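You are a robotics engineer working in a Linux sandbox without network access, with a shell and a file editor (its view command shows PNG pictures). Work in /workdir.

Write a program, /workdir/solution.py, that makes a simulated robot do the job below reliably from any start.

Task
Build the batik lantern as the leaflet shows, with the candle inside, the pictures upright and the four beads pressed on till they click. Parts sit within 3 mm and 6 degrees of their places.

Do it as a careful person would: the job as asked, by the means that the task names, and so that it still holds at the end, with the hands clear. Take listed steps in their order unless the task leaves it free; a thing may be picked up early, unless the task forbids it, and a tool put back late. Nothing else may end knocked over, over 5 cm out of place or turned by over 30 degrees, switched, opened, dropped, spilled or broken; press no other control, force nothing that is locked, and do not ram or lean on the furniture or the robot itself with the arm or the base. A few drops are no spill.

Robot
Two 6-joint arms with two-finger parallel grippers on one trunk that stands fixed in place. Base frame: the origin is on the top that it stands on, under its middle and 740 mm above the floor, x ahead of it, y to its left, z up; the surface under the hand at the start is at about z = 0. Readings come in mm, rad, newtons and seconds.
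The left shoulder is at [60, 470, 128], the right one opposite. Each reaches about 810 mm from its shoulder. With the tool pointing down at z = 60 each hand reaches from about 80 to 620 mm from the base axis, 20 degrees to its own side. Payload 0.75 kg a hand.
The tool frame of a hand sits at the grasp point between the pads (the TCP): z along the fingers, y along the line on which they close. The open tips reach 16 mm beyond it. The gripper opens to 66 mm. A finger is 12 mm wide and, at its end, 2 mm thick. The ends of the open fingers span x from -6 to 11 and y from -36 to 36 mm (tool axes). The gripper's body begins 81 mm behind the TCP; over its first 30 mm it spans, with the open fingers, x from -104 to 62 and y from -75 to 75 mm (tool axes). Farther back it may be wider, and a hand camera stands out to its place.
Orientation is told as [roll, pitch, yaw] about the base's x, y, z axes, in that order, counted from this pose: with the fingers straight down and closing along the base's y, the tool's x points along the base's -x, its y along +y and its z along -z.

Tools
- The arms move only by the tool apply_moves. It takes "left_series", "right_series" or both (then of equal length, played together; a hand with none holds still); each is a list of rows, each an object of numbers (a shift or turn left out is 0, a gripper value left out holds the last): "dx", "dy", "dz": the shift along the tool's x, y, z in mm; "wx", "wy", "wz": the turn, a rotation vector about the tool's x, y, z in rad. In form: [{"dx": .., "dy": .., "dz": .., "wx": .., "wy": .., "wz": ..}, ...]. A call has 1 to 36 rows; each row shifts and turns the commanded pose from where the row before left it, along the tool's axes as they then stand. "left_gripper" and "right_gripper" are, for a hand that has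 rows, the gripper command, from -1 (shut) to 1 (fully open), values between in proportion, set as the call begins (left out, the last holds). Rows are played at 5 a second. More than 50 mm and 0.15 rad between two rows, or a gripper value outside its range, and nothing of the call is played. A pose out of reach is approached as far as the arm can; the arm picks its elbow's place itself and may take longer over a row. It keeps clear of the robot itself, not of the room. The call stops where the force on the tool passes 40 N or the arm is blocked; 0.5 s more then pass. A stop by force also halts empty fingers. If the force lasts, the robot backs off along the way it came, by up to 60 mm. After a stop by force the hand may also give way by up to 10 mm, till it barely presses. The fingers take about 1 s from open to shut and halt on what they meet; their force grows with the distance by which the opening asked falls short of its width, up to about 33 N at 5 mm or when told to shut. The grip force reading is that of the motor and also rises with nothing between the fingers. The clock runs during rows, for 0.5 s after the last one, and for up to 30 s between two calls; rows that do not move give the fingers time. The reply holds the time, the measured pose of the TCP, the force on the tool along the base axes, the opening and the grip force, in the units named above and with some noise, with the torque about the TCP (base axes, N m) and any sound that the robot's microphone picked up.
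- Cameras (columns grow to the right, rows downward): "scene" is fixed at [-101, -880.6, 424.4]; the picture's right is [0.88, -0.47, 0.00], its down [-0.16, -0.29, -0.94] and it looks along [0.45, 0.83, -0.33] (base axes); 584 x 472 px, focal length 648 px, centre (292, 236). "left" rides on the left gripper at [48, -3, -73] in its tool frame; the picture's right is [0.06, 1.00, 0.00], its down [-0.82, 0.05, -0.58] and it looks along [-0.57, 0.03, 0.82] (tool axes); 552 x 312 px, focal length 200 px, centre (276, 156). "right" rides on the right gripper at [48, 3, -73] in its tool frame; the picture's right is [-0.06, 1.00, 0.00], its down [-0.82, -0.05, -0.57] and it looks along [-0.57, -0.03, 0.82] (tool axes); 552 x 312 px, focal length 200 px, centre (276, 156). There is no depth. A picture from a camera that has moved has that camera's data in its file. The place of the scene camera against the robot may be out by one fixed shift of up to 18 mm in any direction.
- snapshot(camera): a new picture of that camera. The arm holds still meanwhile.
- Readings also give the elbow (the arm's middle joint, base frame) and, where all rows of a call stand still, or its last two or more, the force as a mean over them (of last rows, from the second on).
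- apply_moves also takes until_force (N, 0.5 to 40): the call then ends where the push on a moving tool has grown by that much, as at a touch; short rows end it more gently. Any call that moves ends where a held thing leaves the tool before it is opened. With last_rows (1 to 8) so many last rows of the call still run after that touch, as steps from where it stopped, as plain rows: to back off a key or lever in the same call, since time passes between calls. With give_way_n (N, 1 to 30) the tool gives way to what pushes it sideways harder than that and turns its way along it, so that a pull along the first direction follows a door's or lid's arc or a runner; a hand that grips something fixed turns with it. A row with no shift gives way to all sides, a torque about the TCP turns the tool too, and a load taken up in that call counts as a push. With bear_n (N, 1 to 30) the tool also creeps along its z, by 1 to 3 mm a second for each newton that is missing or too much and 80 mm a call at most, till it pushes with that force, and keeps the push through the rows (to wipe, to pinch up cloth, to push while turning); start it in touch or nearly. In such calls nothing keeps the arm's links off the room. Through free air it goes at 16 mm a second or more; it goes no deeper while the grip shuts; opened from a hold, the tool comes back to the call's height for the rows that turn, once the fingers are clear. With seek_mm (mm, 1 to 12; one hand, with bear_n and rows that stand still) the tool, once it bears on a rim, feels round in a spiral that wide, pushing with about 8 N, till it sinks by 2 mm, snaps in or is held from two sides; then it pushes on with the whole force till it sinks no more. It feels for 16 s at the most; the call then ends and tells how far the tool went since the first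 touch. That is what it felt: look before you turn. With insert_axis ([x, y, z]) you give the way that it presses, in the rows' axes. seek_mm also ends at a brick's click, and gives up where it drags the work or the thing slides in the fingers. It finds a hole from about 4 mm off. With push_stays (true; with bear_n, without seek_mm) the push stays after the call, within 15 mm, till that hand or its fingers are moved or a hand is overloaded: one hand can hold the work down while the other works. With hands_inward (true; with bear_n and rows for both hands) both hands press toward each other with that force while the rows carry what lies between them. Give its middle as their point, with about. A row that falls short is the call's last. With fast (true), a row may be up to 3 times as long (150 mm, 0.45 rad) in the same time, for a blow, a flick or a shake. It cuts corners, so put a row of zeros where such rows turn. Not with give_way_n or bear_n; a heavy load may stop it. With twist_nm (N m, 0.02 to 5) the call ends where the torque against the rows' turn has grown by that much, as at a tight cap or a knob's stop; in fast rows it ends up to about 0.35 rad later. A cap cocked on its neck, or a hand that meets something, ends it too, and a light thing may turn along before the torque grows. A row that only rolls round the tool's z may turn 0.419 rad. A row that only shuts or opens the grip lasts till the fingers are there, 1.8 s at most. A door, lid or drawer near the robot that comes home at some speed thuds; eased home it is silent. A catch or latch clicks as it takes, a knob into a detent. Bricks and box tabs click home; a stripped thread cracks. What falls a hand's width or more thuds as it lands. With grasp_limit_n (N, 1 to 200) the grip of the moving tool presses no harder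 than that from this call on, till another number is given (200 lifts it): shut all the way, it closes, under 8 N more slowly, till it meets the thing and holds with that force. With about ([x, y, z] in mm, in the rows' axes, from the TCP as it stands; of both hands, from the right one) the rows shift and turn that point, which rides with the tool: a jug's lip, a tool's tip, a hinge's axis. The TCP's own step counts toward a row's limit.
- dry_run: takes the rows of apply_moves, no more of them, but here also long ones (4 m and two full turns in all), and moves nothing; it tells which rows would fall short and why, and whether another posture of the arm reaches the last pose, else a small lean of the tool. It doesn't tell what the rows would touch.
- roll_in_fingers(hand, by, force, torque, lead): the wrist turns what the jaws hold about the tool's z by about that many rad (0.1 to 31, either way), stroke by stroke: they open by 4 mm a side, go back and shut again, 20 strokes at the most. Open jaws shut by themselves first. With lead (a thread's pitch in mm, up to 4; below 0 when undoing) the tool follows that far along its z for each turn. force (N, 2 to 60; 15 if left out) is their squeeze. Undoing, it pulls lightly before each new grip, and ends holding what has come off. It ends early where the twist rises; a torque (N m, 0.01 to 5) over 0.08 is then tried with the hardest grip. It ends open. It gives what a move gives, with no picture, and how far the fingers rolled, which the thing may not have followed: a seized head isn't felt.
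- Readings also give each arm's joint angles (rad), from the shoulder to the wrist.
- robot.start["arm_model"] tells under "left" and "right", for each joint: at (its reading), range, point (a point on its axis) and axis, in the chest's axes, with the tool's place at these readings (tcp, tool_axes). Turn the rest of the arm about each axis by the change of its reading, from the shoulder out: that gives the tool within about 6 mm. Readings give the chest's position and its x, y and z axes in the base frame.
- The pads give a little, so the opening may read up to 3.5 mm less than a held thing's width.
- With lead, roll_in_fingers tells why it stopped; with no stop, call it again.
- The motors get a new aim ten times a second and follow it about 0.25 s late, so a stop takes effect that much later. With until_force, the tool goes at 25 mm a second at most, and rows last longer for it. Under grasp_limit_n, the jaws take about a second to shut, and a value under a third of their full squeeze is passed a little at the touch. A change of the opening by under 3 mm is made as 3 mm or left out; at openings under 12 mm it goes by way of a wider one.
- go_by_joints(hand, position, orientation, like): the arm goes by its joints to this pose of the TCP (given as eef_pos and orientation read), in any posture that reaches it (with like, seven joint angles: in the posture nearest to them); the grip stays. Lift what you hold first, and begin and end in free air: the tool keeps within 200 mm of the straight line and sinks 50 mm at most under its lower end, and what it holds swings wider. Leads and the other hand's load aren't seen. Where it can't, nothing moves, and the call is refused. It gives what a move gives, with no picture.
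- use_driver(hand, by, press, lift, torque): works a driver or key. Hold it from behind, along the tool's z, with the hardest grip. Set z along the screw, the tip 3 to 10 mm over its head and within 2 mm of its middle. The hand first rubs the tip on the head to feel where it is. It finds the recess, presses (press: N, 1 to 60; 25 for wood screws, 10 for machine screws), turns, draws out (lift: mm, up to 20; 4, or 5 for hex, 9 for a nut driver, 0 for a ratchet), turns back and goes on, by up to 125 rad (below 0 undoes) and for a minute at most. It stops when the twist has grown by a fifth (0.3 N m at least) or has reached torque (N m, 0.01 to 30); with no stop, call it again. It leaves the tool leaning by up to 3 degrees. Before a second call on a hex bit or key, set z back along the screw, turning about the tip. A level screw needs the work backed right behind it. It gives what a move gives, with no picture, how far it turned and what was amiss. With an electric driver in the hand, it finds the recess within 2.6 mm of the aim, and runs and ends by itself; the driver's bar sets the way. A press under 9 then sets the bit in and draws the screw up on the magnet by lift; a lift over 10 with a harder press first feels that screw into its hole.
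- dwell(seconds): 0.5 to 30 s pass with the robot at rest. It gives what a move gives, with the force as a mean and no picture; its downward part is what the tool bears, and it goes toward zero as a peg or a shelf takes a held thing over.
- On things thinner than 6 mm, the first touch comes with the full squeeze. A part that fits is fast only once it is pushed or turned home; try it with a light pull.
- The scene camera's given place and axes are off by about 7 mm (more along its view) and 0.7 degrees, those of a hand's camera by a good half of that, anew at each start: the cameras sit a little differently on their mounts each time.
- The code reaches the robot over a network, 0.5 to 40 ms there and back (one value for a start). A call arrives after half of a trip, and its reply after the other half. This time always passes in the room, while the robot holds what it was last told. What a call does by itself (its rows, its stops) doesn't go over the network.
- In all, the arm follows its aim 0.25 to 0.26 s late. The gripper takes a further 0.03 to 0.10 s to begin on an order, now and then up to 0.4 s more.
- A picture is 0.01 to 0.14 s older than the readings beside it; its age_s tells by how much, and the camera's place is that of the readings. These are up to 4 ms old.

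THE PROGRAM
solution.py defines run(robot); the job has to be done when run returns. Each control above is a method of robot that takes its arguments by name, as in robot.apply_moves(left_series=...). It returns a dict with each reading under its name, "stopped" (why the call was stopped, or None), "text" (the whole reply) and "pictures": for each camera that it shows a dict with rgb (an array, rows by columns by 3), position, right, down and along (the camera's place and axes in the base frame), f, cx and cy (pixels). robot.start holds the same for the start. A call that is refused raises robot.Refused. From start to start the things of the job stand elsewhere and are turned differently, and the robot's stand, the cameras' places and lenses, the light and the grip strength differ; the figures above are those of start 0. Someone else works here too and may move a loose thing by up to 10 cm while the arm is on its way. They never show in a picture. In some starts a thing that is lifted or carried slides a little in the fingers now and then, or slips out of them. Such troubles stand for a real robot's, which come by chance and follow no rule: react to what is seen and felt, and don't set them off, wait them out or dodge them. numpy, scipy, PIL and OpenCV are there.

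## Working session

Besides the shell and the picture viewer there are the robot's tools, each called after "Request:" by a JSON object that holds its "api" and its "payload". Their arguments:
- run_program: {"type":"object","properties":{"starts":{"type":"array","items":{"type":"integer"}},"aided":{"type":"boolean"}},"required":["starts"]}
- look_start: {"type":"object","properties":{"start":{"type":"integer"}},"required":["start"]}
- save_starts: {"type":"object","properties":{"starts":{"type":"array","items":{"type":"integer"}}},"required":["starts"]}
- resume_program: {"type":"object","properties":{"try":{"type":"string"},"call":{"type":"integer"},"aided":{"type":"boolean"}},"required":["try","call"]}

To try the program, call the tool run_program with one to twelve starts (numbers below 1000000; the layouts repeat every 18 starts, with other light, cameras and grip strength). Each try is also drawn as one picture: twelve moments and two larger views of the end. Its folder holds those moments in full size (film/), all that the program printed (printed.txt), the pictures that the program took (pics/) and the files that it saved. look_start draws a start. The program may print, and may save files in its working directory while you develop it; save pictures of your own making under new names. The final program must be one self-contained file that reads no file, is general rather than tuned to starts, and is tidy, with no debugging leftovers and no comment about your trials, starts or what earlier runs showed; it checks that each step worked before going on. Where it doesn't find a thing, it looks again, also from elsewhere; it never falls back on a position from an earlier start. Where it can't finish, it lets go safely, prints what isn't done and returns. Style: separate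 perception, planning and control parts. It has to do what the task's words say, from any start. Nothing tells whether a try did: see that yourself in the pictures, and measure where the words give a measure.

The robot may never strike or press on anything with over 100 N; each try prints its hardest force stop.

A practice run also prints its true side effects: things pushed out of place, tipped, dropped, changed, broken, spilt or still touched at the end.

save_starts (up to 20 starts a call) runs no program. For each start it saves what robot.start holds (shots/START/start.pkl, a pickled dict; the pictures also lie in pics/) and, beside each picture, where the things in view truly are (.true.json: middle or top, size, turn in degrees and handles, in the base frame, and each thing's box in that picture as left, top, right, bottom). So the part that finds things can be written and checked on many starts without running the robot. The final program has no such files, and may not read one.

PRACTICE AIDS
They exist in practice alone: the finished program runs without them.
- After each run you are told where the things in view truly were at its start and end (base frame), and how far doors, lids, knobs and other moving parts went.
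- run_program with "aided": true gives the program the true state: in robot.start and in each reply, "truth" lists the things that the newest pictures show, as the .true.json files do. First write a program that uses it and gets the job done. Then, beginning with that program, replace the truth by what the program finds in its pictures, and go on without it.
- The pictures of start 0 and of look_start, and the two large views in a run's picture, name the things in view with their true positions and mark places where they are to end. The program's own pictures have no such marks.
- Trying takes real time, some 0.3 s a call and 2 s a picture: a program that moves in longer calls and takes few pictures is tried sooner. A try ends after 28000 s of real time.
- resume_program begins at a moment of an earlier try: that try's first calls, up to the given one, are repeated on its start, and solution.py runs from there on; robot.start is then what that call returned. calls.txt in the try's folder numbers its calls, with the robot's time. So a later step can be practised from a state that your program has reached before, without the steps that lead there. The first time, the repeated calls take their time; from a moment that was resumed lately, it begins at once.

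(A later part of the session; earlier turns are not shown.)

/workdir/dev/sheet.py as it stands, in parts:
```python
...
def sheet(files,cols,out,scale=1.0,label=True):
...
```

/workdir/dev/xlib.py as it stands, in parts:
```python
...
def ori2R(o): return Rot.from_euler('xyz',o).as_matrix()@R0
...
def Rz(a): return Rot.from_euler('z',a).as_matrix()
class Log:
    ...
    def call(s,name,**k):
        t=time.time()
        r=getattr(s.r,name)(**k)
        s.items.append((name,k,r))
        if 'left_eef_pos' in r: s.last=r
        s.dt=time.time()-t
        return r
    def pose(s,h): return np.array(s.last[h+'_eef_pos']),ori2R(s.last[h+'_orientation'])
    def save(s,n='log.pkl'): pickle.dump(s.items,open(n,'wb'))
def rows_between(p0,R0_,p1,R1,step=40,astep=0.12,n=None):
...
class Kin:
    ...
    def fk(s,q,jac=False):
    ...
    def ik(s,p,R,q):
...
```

View /workdir/v/a.png

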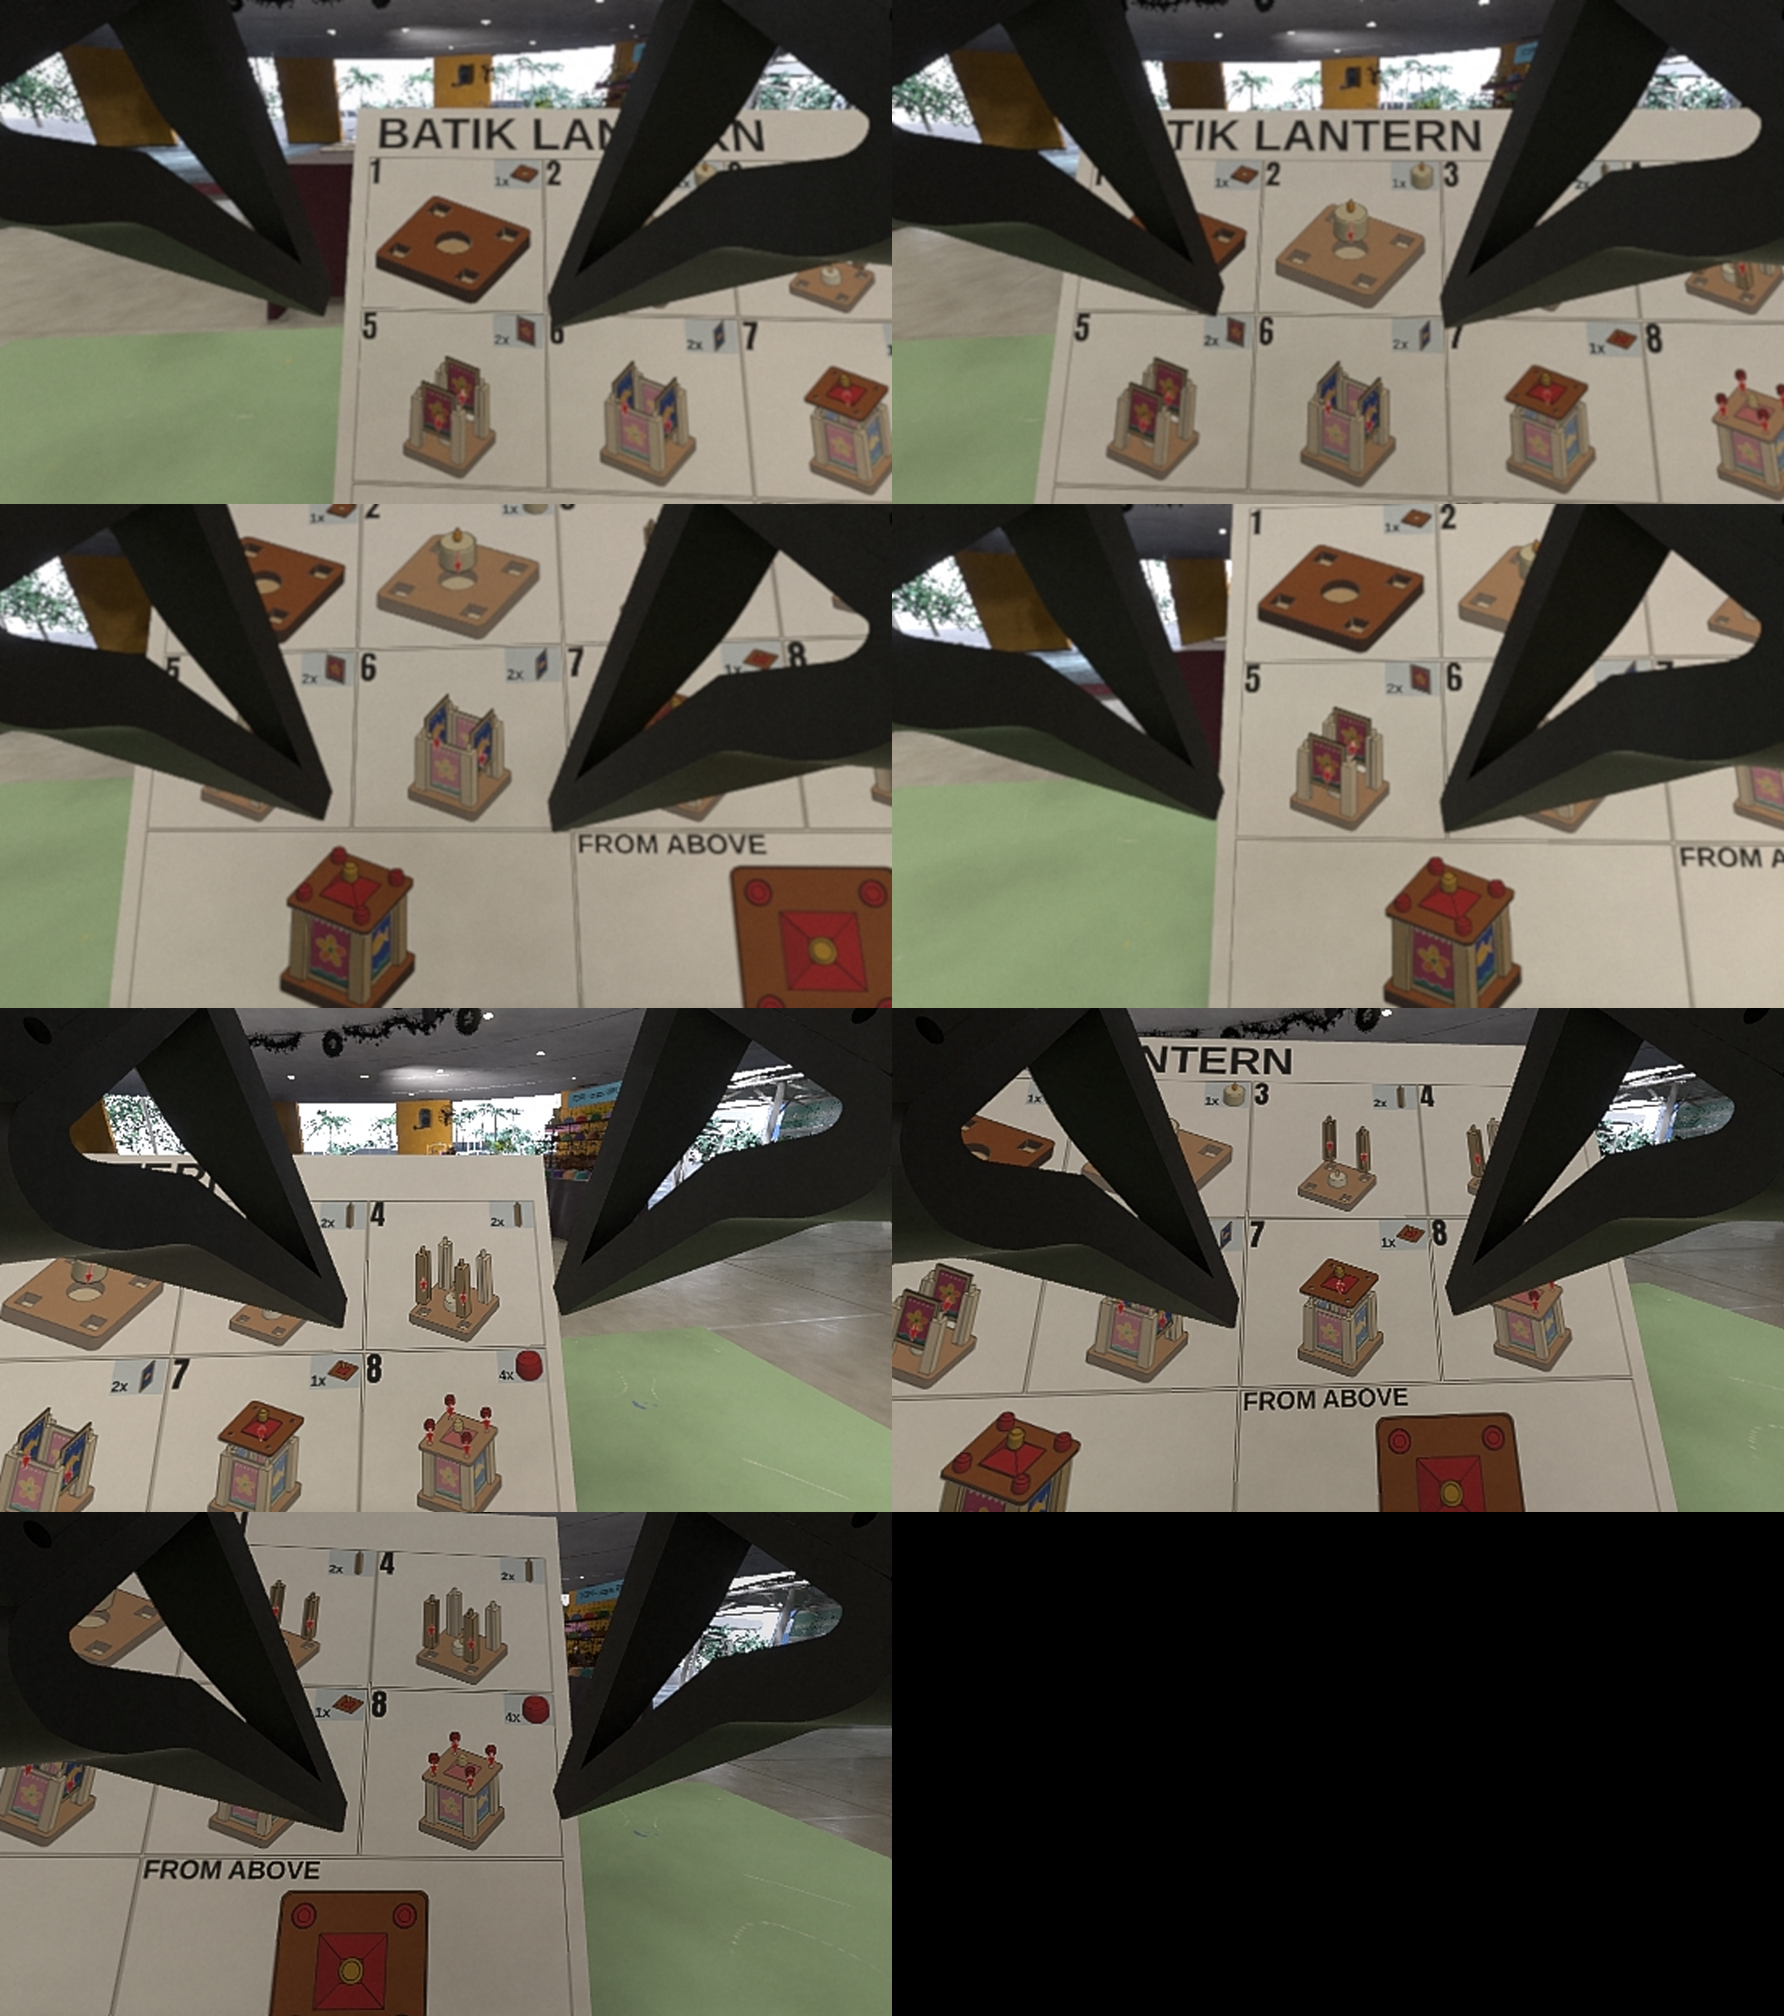

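```bash
cd /workdir; cat >> dev/xlib.py <<'E'

class X:
    def __init__(s,robot):
        s.L=Log(robot);s.cmd={h:s.L.pose(h) for h in('left','right')};s.K={h:Kin(robot.start,h) for h in s.cmd}
    def q(s,h): return np.array(s.L.last[h+'_joint angles'])[Kin.IDX]
    def go(s,h,p,R,snap=False,quiet=False,pad=1,step=40,**k):
        p=np.array(p,float)
        if np.size(R)==3:R=ori2R(R)
        q,ok=s.K[h].ik(p,R,s.q(h))
        if not ok or q[2]<0.25 or (q<s.K[h].rng[:,0]).any() or (q>s.K[h].rng[:,1]).any(): print('unreachable',h,p,q);return
        rows=rows_between(*s.cmd[h],p,R,step=step)
        r=s.L.call('apply_moves',**{h+'_series':rows+[{}]*pad},**k)
        s.cmd[h]=(p,R)
        if not quiet:print(len(s.L.items)-1,h,p.round(),'->',r[h+'_eef_pos'],r['stopped'],'reach' in r['text'],q.round(2))
        if snap:s.L.call('snapshot',camera=h)
        return r
    def over(s,h,target,dist,yaw,pitch=0,side=0,snap=True):
        """tool at yaw/pitch so that target lies on the tool axis dist beyond the TCP"""
        R=Rz(yaw)@ori2R([0,pitch,0])
        return s.go(h,np.array(target)-R[:,2]*dist+R[:,0]*side,R,snap)
E
cat > solution.py <<'E'
import sys,os
sys.path.insert(0,'/workdir/dev')
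import numpy as np
from xlib import *
def run(robot):
    x=X(robot);T=robot.start['truth']
    g=lambda n:[np.array(t['centre']) for t in T if t['name']==n]
    print([(t['name'],t['centre'],t['yaw']) for t in T])
    posts=g('grooved post');c=np.mean(posts,0);c[2]=139
    x.go('left',c+[0,0,120],[0,0,0],True)
    for yaw in(0,-0.8,-1.57,-2.4,-3.14,-2,0,0.8,1.57,0):
        x.over('left',c,35,yaw,side=10)
    for p in posts:
        x.over('left',[p[0],p[1],139],30,0,side=-15)
    x.go('left',[250,350,300],[0,0,0])
    b=g('lantern base')[0]
    x.go('right',b+[0,0,220],[0,0,0],True)
    for yaw in(0,0.8,1.57):
        x.over('right',b,60,yaw,side=-10)
    x.go('right',b+[0,0,220],[0,0,0],True)
    b=g('lantern roof')[0]
    x.go('right',b+[0,0,220],[0,0,0],True)
    for yaw in(0,0.8,1.57):
        x.over('right',b,70,yaw,side=-10)
    x.go('right',b+[0,0,220],[0,0,0],True)
    b=np.mean(g('fish pane'),0);b[2]=110
    x.go('right',b+[0,0,150],[0,0,0],True)
    for yaw in(0,0.8,1.57,2.4,3.14):
        x.over('right',b,50,yaw,side=20)
    x.L.save()
E
```

```text
(no output)
```

Request:
{"api": "run_program", "payload": {"starts": [9], "aided": true}}

```text
start 9: the program ran to its end; ended at 69 s after 63 calls; force stops 0; side effects: none; picture: runs/005_start9/film.png
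truly, at the start (base frame, mm): lantern base middle [215.0, -64.0, 9.0], turned 26.0 degrees; grooved post middle [264.0, 313.0, 72.0], turned -98.0 degrees; grooved post middle [257.0, 258.0, 72.0], turned -8.0 degrees; grooved post middle [249.0, 204.0, 72.0], turned -98.0 degrees; grooved post middle [241.0, 149.0, 72.0], turned 172.0 degrees; flower pane middle [370.0, -243.0, 58.0], turned -80.0 degrees; flower pane middle [440.0, -333.0, 58.0], turned -80.0 degrees; fish pane middle [387.0, -342.0, 58.0], turned -80.0 degrees; fish pane middle [423.0, -234.0, 58.0], turned -80.0 degrees; lantern roof middle [116.0, -251.0, 22.0], turned 6.0 degrees; corner bead middle [334.0, 226.0, 9.0], turned -44.0 degrees; corner bead middle [374.0, 347.0, 9.0], turned -79.0 degrees; corner bead middle [407.0, -50.0, 9.0], turned -49.0 degrees; pane rack middle [405.0, -288.0, 12.0], turned -80.0 degrees; post rack middle [253.0, 231.0, 8.0], turned -98.0 degrees; leaflet middle [582.0, 81.0, 133.0], turned -95.0 degrees
truly, at the end (base frame, mm): lantern base middle [215.0, -64.0, 9.0], turned 26.0 degrees; battery candle middle [78.0, 165.0, 25.0], turned -54.0 degrees; grooved post middle [264.0, 313.0, 72.0], turned -98.0 degrees; grooved post middle [257.0, 258.0, 72.0], turned -8.0 degrees; grooved post middle [249.0, 204.0, 72.0], turned -98.0 degrees; grooved post middle [241.0, 149.0, 72.0], turned 172.0 degrees; flower pane middle [370.0, -243.0, 58.0], turned -80.0 degrees; flower pane middle [440.0, -333.0, 58.0], turned -80.0 degrees; fish pane middle [387.0, -342.0, 58.0], turned -80.0 degrees; fish pane middle [423.0, -234.0, 58.0], turned -80.0 degrees; lantern roof middle [116.0, -251.0, 22.0], turned 6.0 degrees; corner bead middle [50.0, 256.0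, 9.0], turned 70.0 degrees; corner bead middle [334.0, 226.0, 9.0], turned -44.0 degrees; corner bead middle [374.0, 347.0, 9.0], turned -79.0 degrees; corner bead middle [407.0, -50.0, 9.0], turned -49.0 degrees; pane rack middle [405.0, -288.0, 12.0], turned -80.0 degrees
 1.37 -1.14]
15 left [243. 231. 174.] -> [244.0, 230.2, 170.8] None False [ 0.92 -0.17  1.94  0.    1.37  0.92]
17 left [246. 224. 174.] -> [245.0, 226.2, 176.0] None False [ 0.92 -0.15  1.92  0.    1.37  1.72]
19 left [253. 221. 174.] -> [250.3, 223.4, 177.0] None False [ 0.91 -0.13  1.9   0.    1.37  2.48]
21 left [243. 231. 174.] -> [244.6, 229.2, 170.9] None False [ 0.92 -0.17  1.94  0.    1.37  0.92]
23 left [279. 313. 169.] -> [279.5, 312.7, 166.6] None False [ 0.62 -0.27  2.06  0.    1.36  0.62]
25 left [272. 258. 169.] -> [270.1, 260.4, 171.3] None False [ 0.79 -0.17  1.96  0.    1.35  0.78]
27 left [264. 204. 169.] -> [263.1, 205.5, 171.2] None False [ 0.92 -0.06  1.84  0.    1.36  0.92]
29 left [256. 149. 169.] -> [255.9, 151.3, 170.8] None False [1.02 0.07 1.68 0.   1.39 1.02]
31 left [250. 350. 300.] -> [250.2, 349.4, 294.6] None False [ 0.56 -0.41  1.74  0.    1.82  0.56]
32 right [215. -64. 229.] -> [214.8, -66.8, 229.5] None False [1.21 0.26 1.22 0.   1.66 1.2 ]
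34 right [225. -64.  69.] -> [224.4, -62.6, 74.1] None False [1.18 0.36 1.61 0.   1.17 1.18]
36 right [222. -57.  69.] -> [223.8, -58.7, 70.7] None False [1.2  0.38 1.58 0.   1.18 0.4 ]
38 right [215. -54.  69.] -> [217.5, -55.7, 70.7] None False [ 1.21  0.38  1.58 -0.    1.18 -0.36]
40 right [215. -64. 229.] -> [214.8, -62.0, 212.2] None False [1.21 0.26 1.22 0.   1.66 1.2 ]
42 right [ 116. -251.  242.] -> [118.8, -249.4, 239.2] None False [ 1.32 -0.44  1.95  0.    1.63  1.32]
44 right [ 126. -251.   92.] -> [127.3, -251.1, 94.8] None False [ 1.28 -0.32  2.37  0.    1.09  1.28]
46 right [ 123. -244.   92.] -> [124.2, -247.3, 91.2] None False [ 1.3  -0.3   2.35  0.    1.08  0.5 ]
48 right [ 116. -241.   92.] -> [117.2, -243.8, 91.9] None False [ 1.33 -0.29  2.35 -0.    1.08 -0.24]
50 right [ 116. -251.  242.] -> [116.2, -251.0, 234.6] None False [ 1.32 -0.44  1.95  0.    1.63  1.32]
52 right [ 405. -288.  260.] -> [402.6, -287.6, 259.8] None False [0.49 0.11 1.32 0.   1.71 0.48]
54 right [ 385. -288.  160.] -> [386.2, -288.6, 154.0] None False [0.51 0.07 1.72 0.   1.36 0.51]
56 right [ 391. -302.  160.] -> [391.4, -300.2, 152.3] None False [ 0.47  0.06  1.72 -0.    1.36 -0.33]
58 right [ 405. -308.  160.] -> [402.2, -307.1, 161.1] None False [ 0.44  0.09  1.68 -0.    1.37 -1.13]
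60 right [ 420. -302.  160.] -> [417.0, -300.7, 161.3] None False [ 0.44  0.15  1.61 -0.    1.38 -1.96]
62 right [ 425. -288.  160.] -> [423.0, -290.0, 161.0] None False [ 0.46  0.18  1.57 -0.    1.39 -2.68]
```

```bash
cd /workdir; python3 - <<'E'
import cv2,glob,sys
sys.path.insert(0,'dev');from sheet import sheet
fs=sorted(glob.glob('runs/005_start9/pics/0*_*.png'))[3:]
print(fs)
sheet([cv2.imread(f)[:230,126:426] for f in fs if 'left' in f][1:13],3,'v/a.png',2.0)
sheet([cv2.imread(f)[:230,76:476] for f in fs if 'right' in f][:16],4,'v/b.png',1.1)
E
```

```text
['runs/005_start9/pics/002_left.png', 'runs/005_start9/pics/004_left.png', 'runs/005_start9/pics/007_left.png', 'runs/005_start9/pics/009_left.png', 'runs/005_start9/pics/011_left.png', 'runs/005_start9/pics/014_left.png', 'runs/005_start9/pics/016_left.png', 'runs/005_start9/pics/019_left.png', 'runs/005_start9/pics/021_left.png', 'runs/005_start9/pics/023_left.png', 'runs/005_start9/pics/026_left.png', 'runs/005_start9/pics/028_left.png', 'runs/005_start9/pics/030_left.png', 'runs/005_start9/pics/032_left.png', 'runs/005_start9/pics/034_left.png', 'runs/005_start9/pics/038_right.png', 'runs/005_start9/pics/040_right.png', 'runs/005_start9/pics/043_right.png', 'runs/005_start9/pics/045_right.png', 'runs/005_start9/pics/048_right.png', 'runs/005_start9/pics/050_right.png', 'runs/005_start9/pics/052_right.png', 'runs/005_start9/pics/055_right.png', 'runs/005_start9/pics/057_right.png', 'runs/005_start9/pics/060_right.png', 'runs/005_start9/pics/062_right.png', 'runs/005_start9/pics/064_right.png', 'runs/005_start9/pics/067_right.png', 'runs/005_start9/pics/069_right.png', 'runs/005_start9/pics/071_right.png', 'runs/005_start9/pics/074_right.png']
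```

View /workdir/v/a.png

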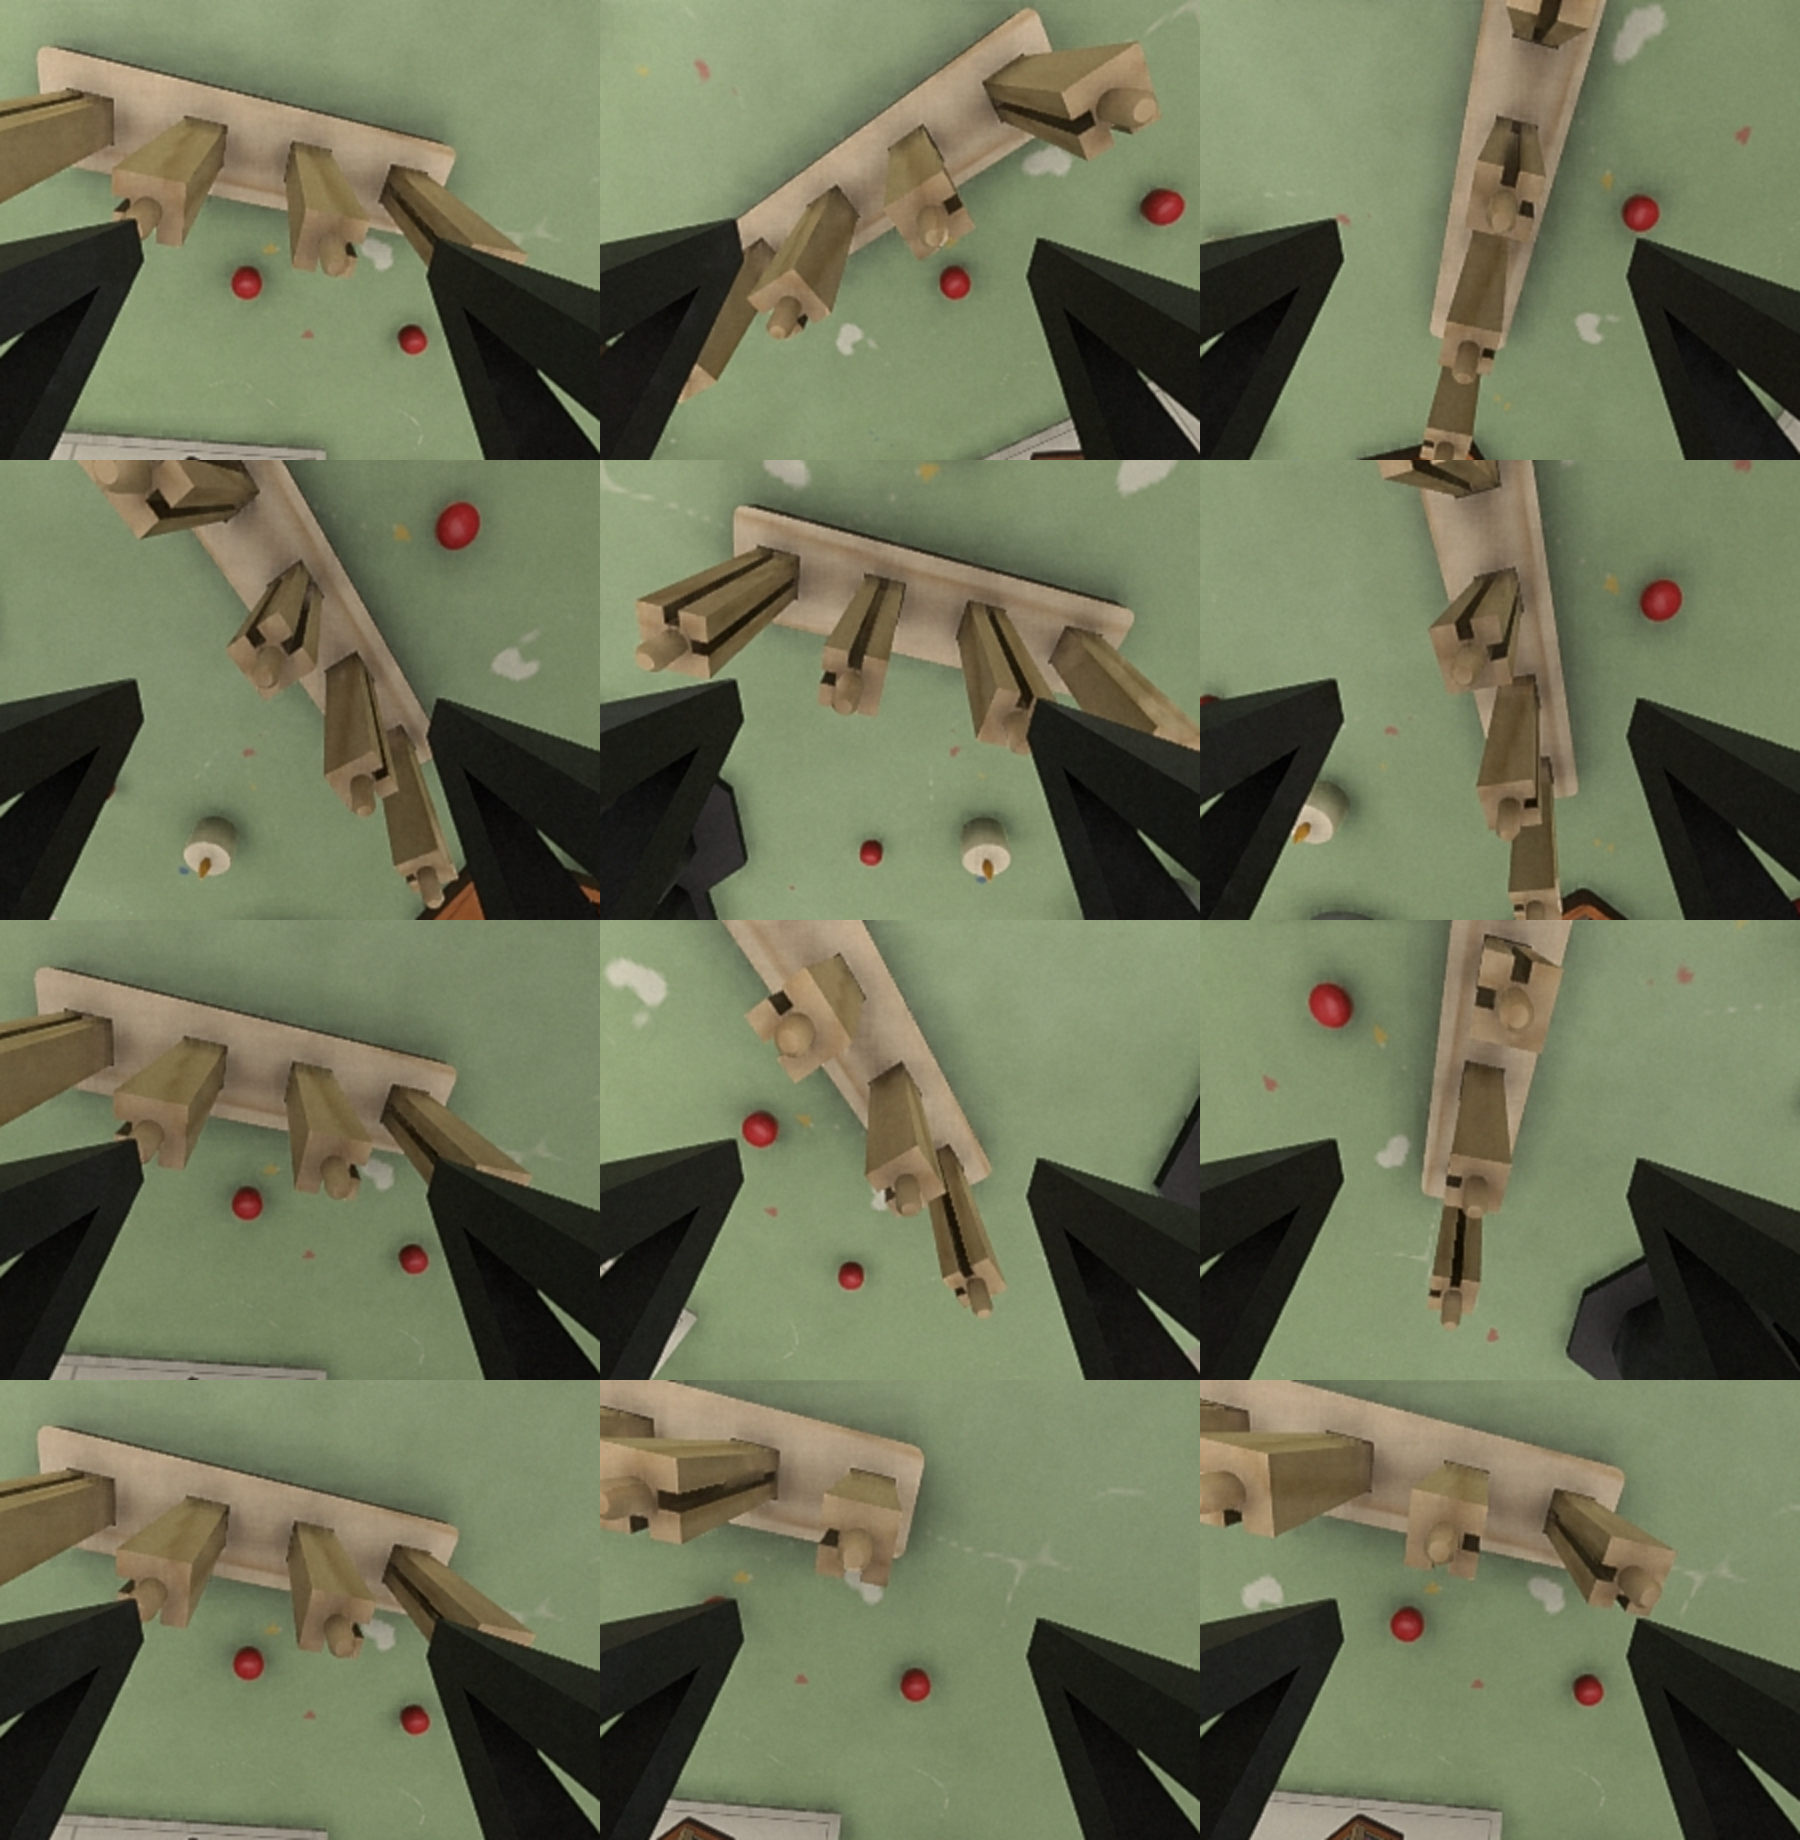

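View /workdir/v/b.png

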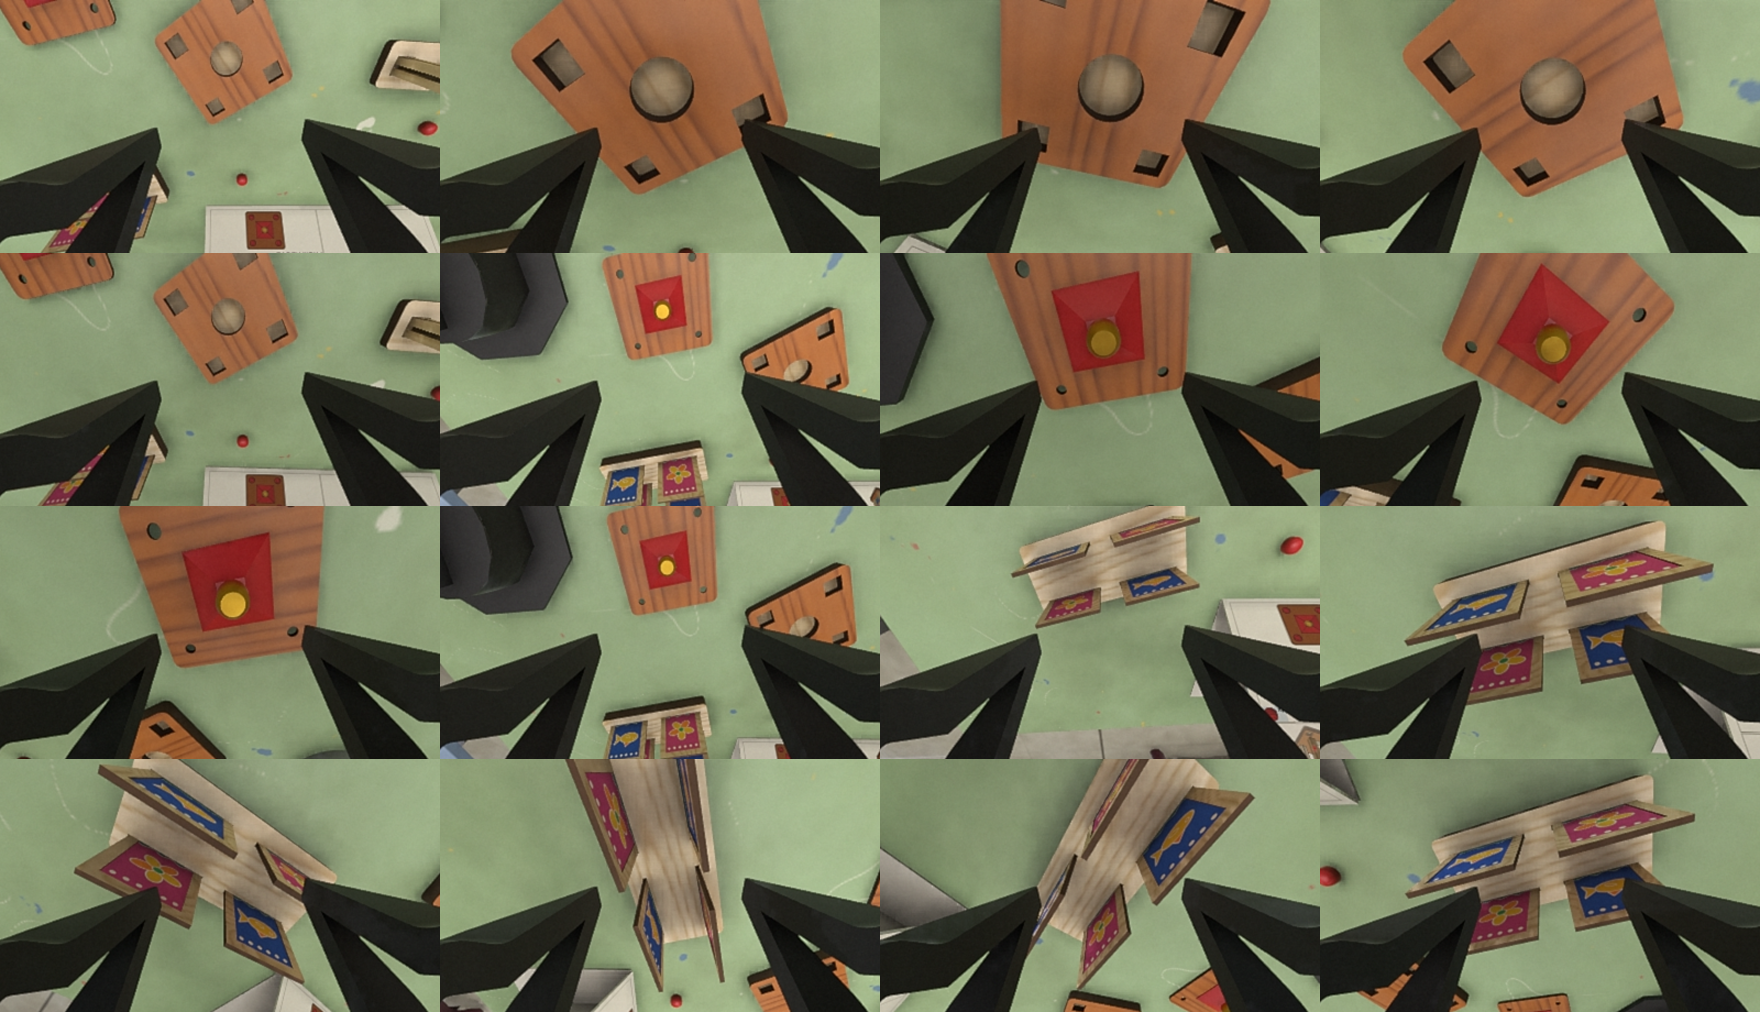

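```bash
cd /workdir; cat > solution.py <<'E'
import sys,os
sys.path.insert(0,'/workdir/dev')
import numpy as np
from xlib import *
def run(robot):
    x=X(robot);T=robot.start['truth'];L=x.L
    g=lambda n:[np.array(t['centre']) for t in T if t['name']==n]
    b=g('lantern base')[0]
    rec=[]
    for h in('left','right'):
        K=x.K[h]
        p=b+[0,0,150];R=ori2R([0,0,0])
        x.go(h,p+[0,0,60],R);x.go(h,p,R,pad=6)
        qc,_=K.ik(p,R,x.q(h))
        def step(q,tag):
            P,RR=K.fk(q)
            r=x.go(h,P,RR,quiet=True,pad=3)
            s=L.call('snapshot',camera=h)
            rec.append((h,tag,q.copy(),r,s))
        step(qc,-1)
        for j in range(6):
            d=0.006 if j<3 else 0.015
            for k in [1,2,3,4,3,2,1,0,-1,-2,-3,-4,-3,-2,-1,0]:
                q=qc.copy();q[j]+=k*d
                step(q,j)
        x.go(h,[250,300 if h=='left' else -300,280],R)
    pickle.dump((robot.start,rec),open('rec.pkl','wb'))
E
python3 - <<'E'
import cv2,numpy as np
a=cv2.imread('/workdir/runs/005_start9/pics/040_right.png')[20:190,130:400]
b=cv2.imread('/workdir/runs/005_start9/pics/007_left.png')[0:170,160:430]
cv2.imwrite('/workdir/v/a.png',cv2.resize(np.vstack([a,b]),None,fx=4.5,fy=4.5,interpolation=cv2.INTER_NEAREST))
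E
```

```text
(no output)
```

Request:
{"api": "run_program", "payload": {"starts": [1], "aided": true}}

```text
start 1: the program ran to its end; ended at 273 s after 394 calls; force stops 1, the hardest at 40 N; side effects: none; picture: runs/006_start1/film.png
truly, at the start (base frame, mm): lantern base middle [208.0, -10.0, 9.0], turned -175.0 degrees; battery candle middle [411.0, 285.0, 25.0], turned -9.0 degrees; grooved post middle [317.0, 269.0, 72.0], turned -88.0 degrees; grooved post middle [319.0, 214.0, 72.0], turned 2.0 degrees; grooved post middle [322.0, 159.0, 72.0], turned -88.0 degrees; grooved post middle [324.0, 104.0, 72.0], turned -178.0 degrees; flower pane middle [302.0, -249.0, 58.0], turned -105.0 degrees; flower pane middle [328.0, -360.0, 58.0], turned -105.0 degrees; fish pane middle [276.0, -346.0, 58.0], turned -105.0 degrees; fish pane middle [354.0, -263.0, 58.0], turned -105.0 degrees; lantern roof middle [106.0, -217.0, 22.0], turned 79.0 degrees; corner bead middle [260.0, 94.0, 9.0], turned -150.0 degrees; corner bead middle [202.0, 286.0, 9.0], turned 179.0 degrees; corner bead middle [459.0, -36.0, 9.0], turned -70.0 degrees; corner bead middle [387.0, -97.0, 9.0], turned 166.0 degrees; post rack middle [321.0, 186.0, 8.0], turned -88.0 degrees
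truly, at the end (base frame, mm): lantern base middle [208.0, -10.0, 9.0], turned -175.0 degrees; battery candle middle [411.0, 285.0, 25.0], turned -9.0 degrees; grooved post middle [317.0, 269.0, 72.0], turned -88.0 degrees; grooved post middle [319.0, 214.0, 72.0], turned 2.0 degrees; grooved post middle [322.0, 159.0, 72.0], turned -88.0 degrees; grooved post middle [324.0, 104.0, 72.0], turned -178.0 degrees; flower pane middle [302.0, -249.0, 58.0], turned -105.0 degrees; flower pane middle [328.0, -360.0, 58.0], turned -105.0 degrees; fish pane middle [276.0, -346.0, 58.0], turned -105.0 degrees; fish pane middle [354.0, -263.0, 58.0], turned -105.0 degrees; lantern roof middle [106.0, -217.0, 22.0], turned 79.0 degrees; corner bead middle [260.0, 94.0, 9.0], turned -150.0 degrees; corner bead middle [202.0, 286.0, 9.0], turned 179.0 degrees; corner bead middle [459.0, -36.0, 9.0], turned -70.0 degrees; corner bead middle [387.0, -97.0, 9.0], turned 166.0 degrees; pane rack middle [315.0, -304.0, 12.0], turned -105.0 degrees
1 left [208. -10. 219.] -> [248.5, 20.8, 222.1] stopped in row 6 (left hand): the force on the tool passed its limit at 40 N (the readings are from after the stop) (hand on the other arm); the commanded pose is now the measured one False [1.27 0.56 0.78 0.   1.8  1.27]
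2 left [208. -10. 159.] -> [248.9, 22.9, 156.2] None False [1.27 0.53 1.04 0.   1.58 1.27]
197 left [250. 300. 280.] -> [253.0, 331.6, 290.7] None False [ 0.73 -0.33  1.74  0.    1.73  0.73]
198 right [208. -10. 219.] -> [215.1, -27.6, 225.4] None False [1.26 0.46 0.95 0.   1.73 1.26]
199 right [208. -10. 159.] -> [215.6, -26.0, 159.0] None False [1.26 0.45 1.17 0.   1.52 1.26]
394 right [ 250. -300.  280.] -> [262.3, -308.6, 286.7] None False [ 0.73 -0.33  1.74  0.    1.73  0.73]
```

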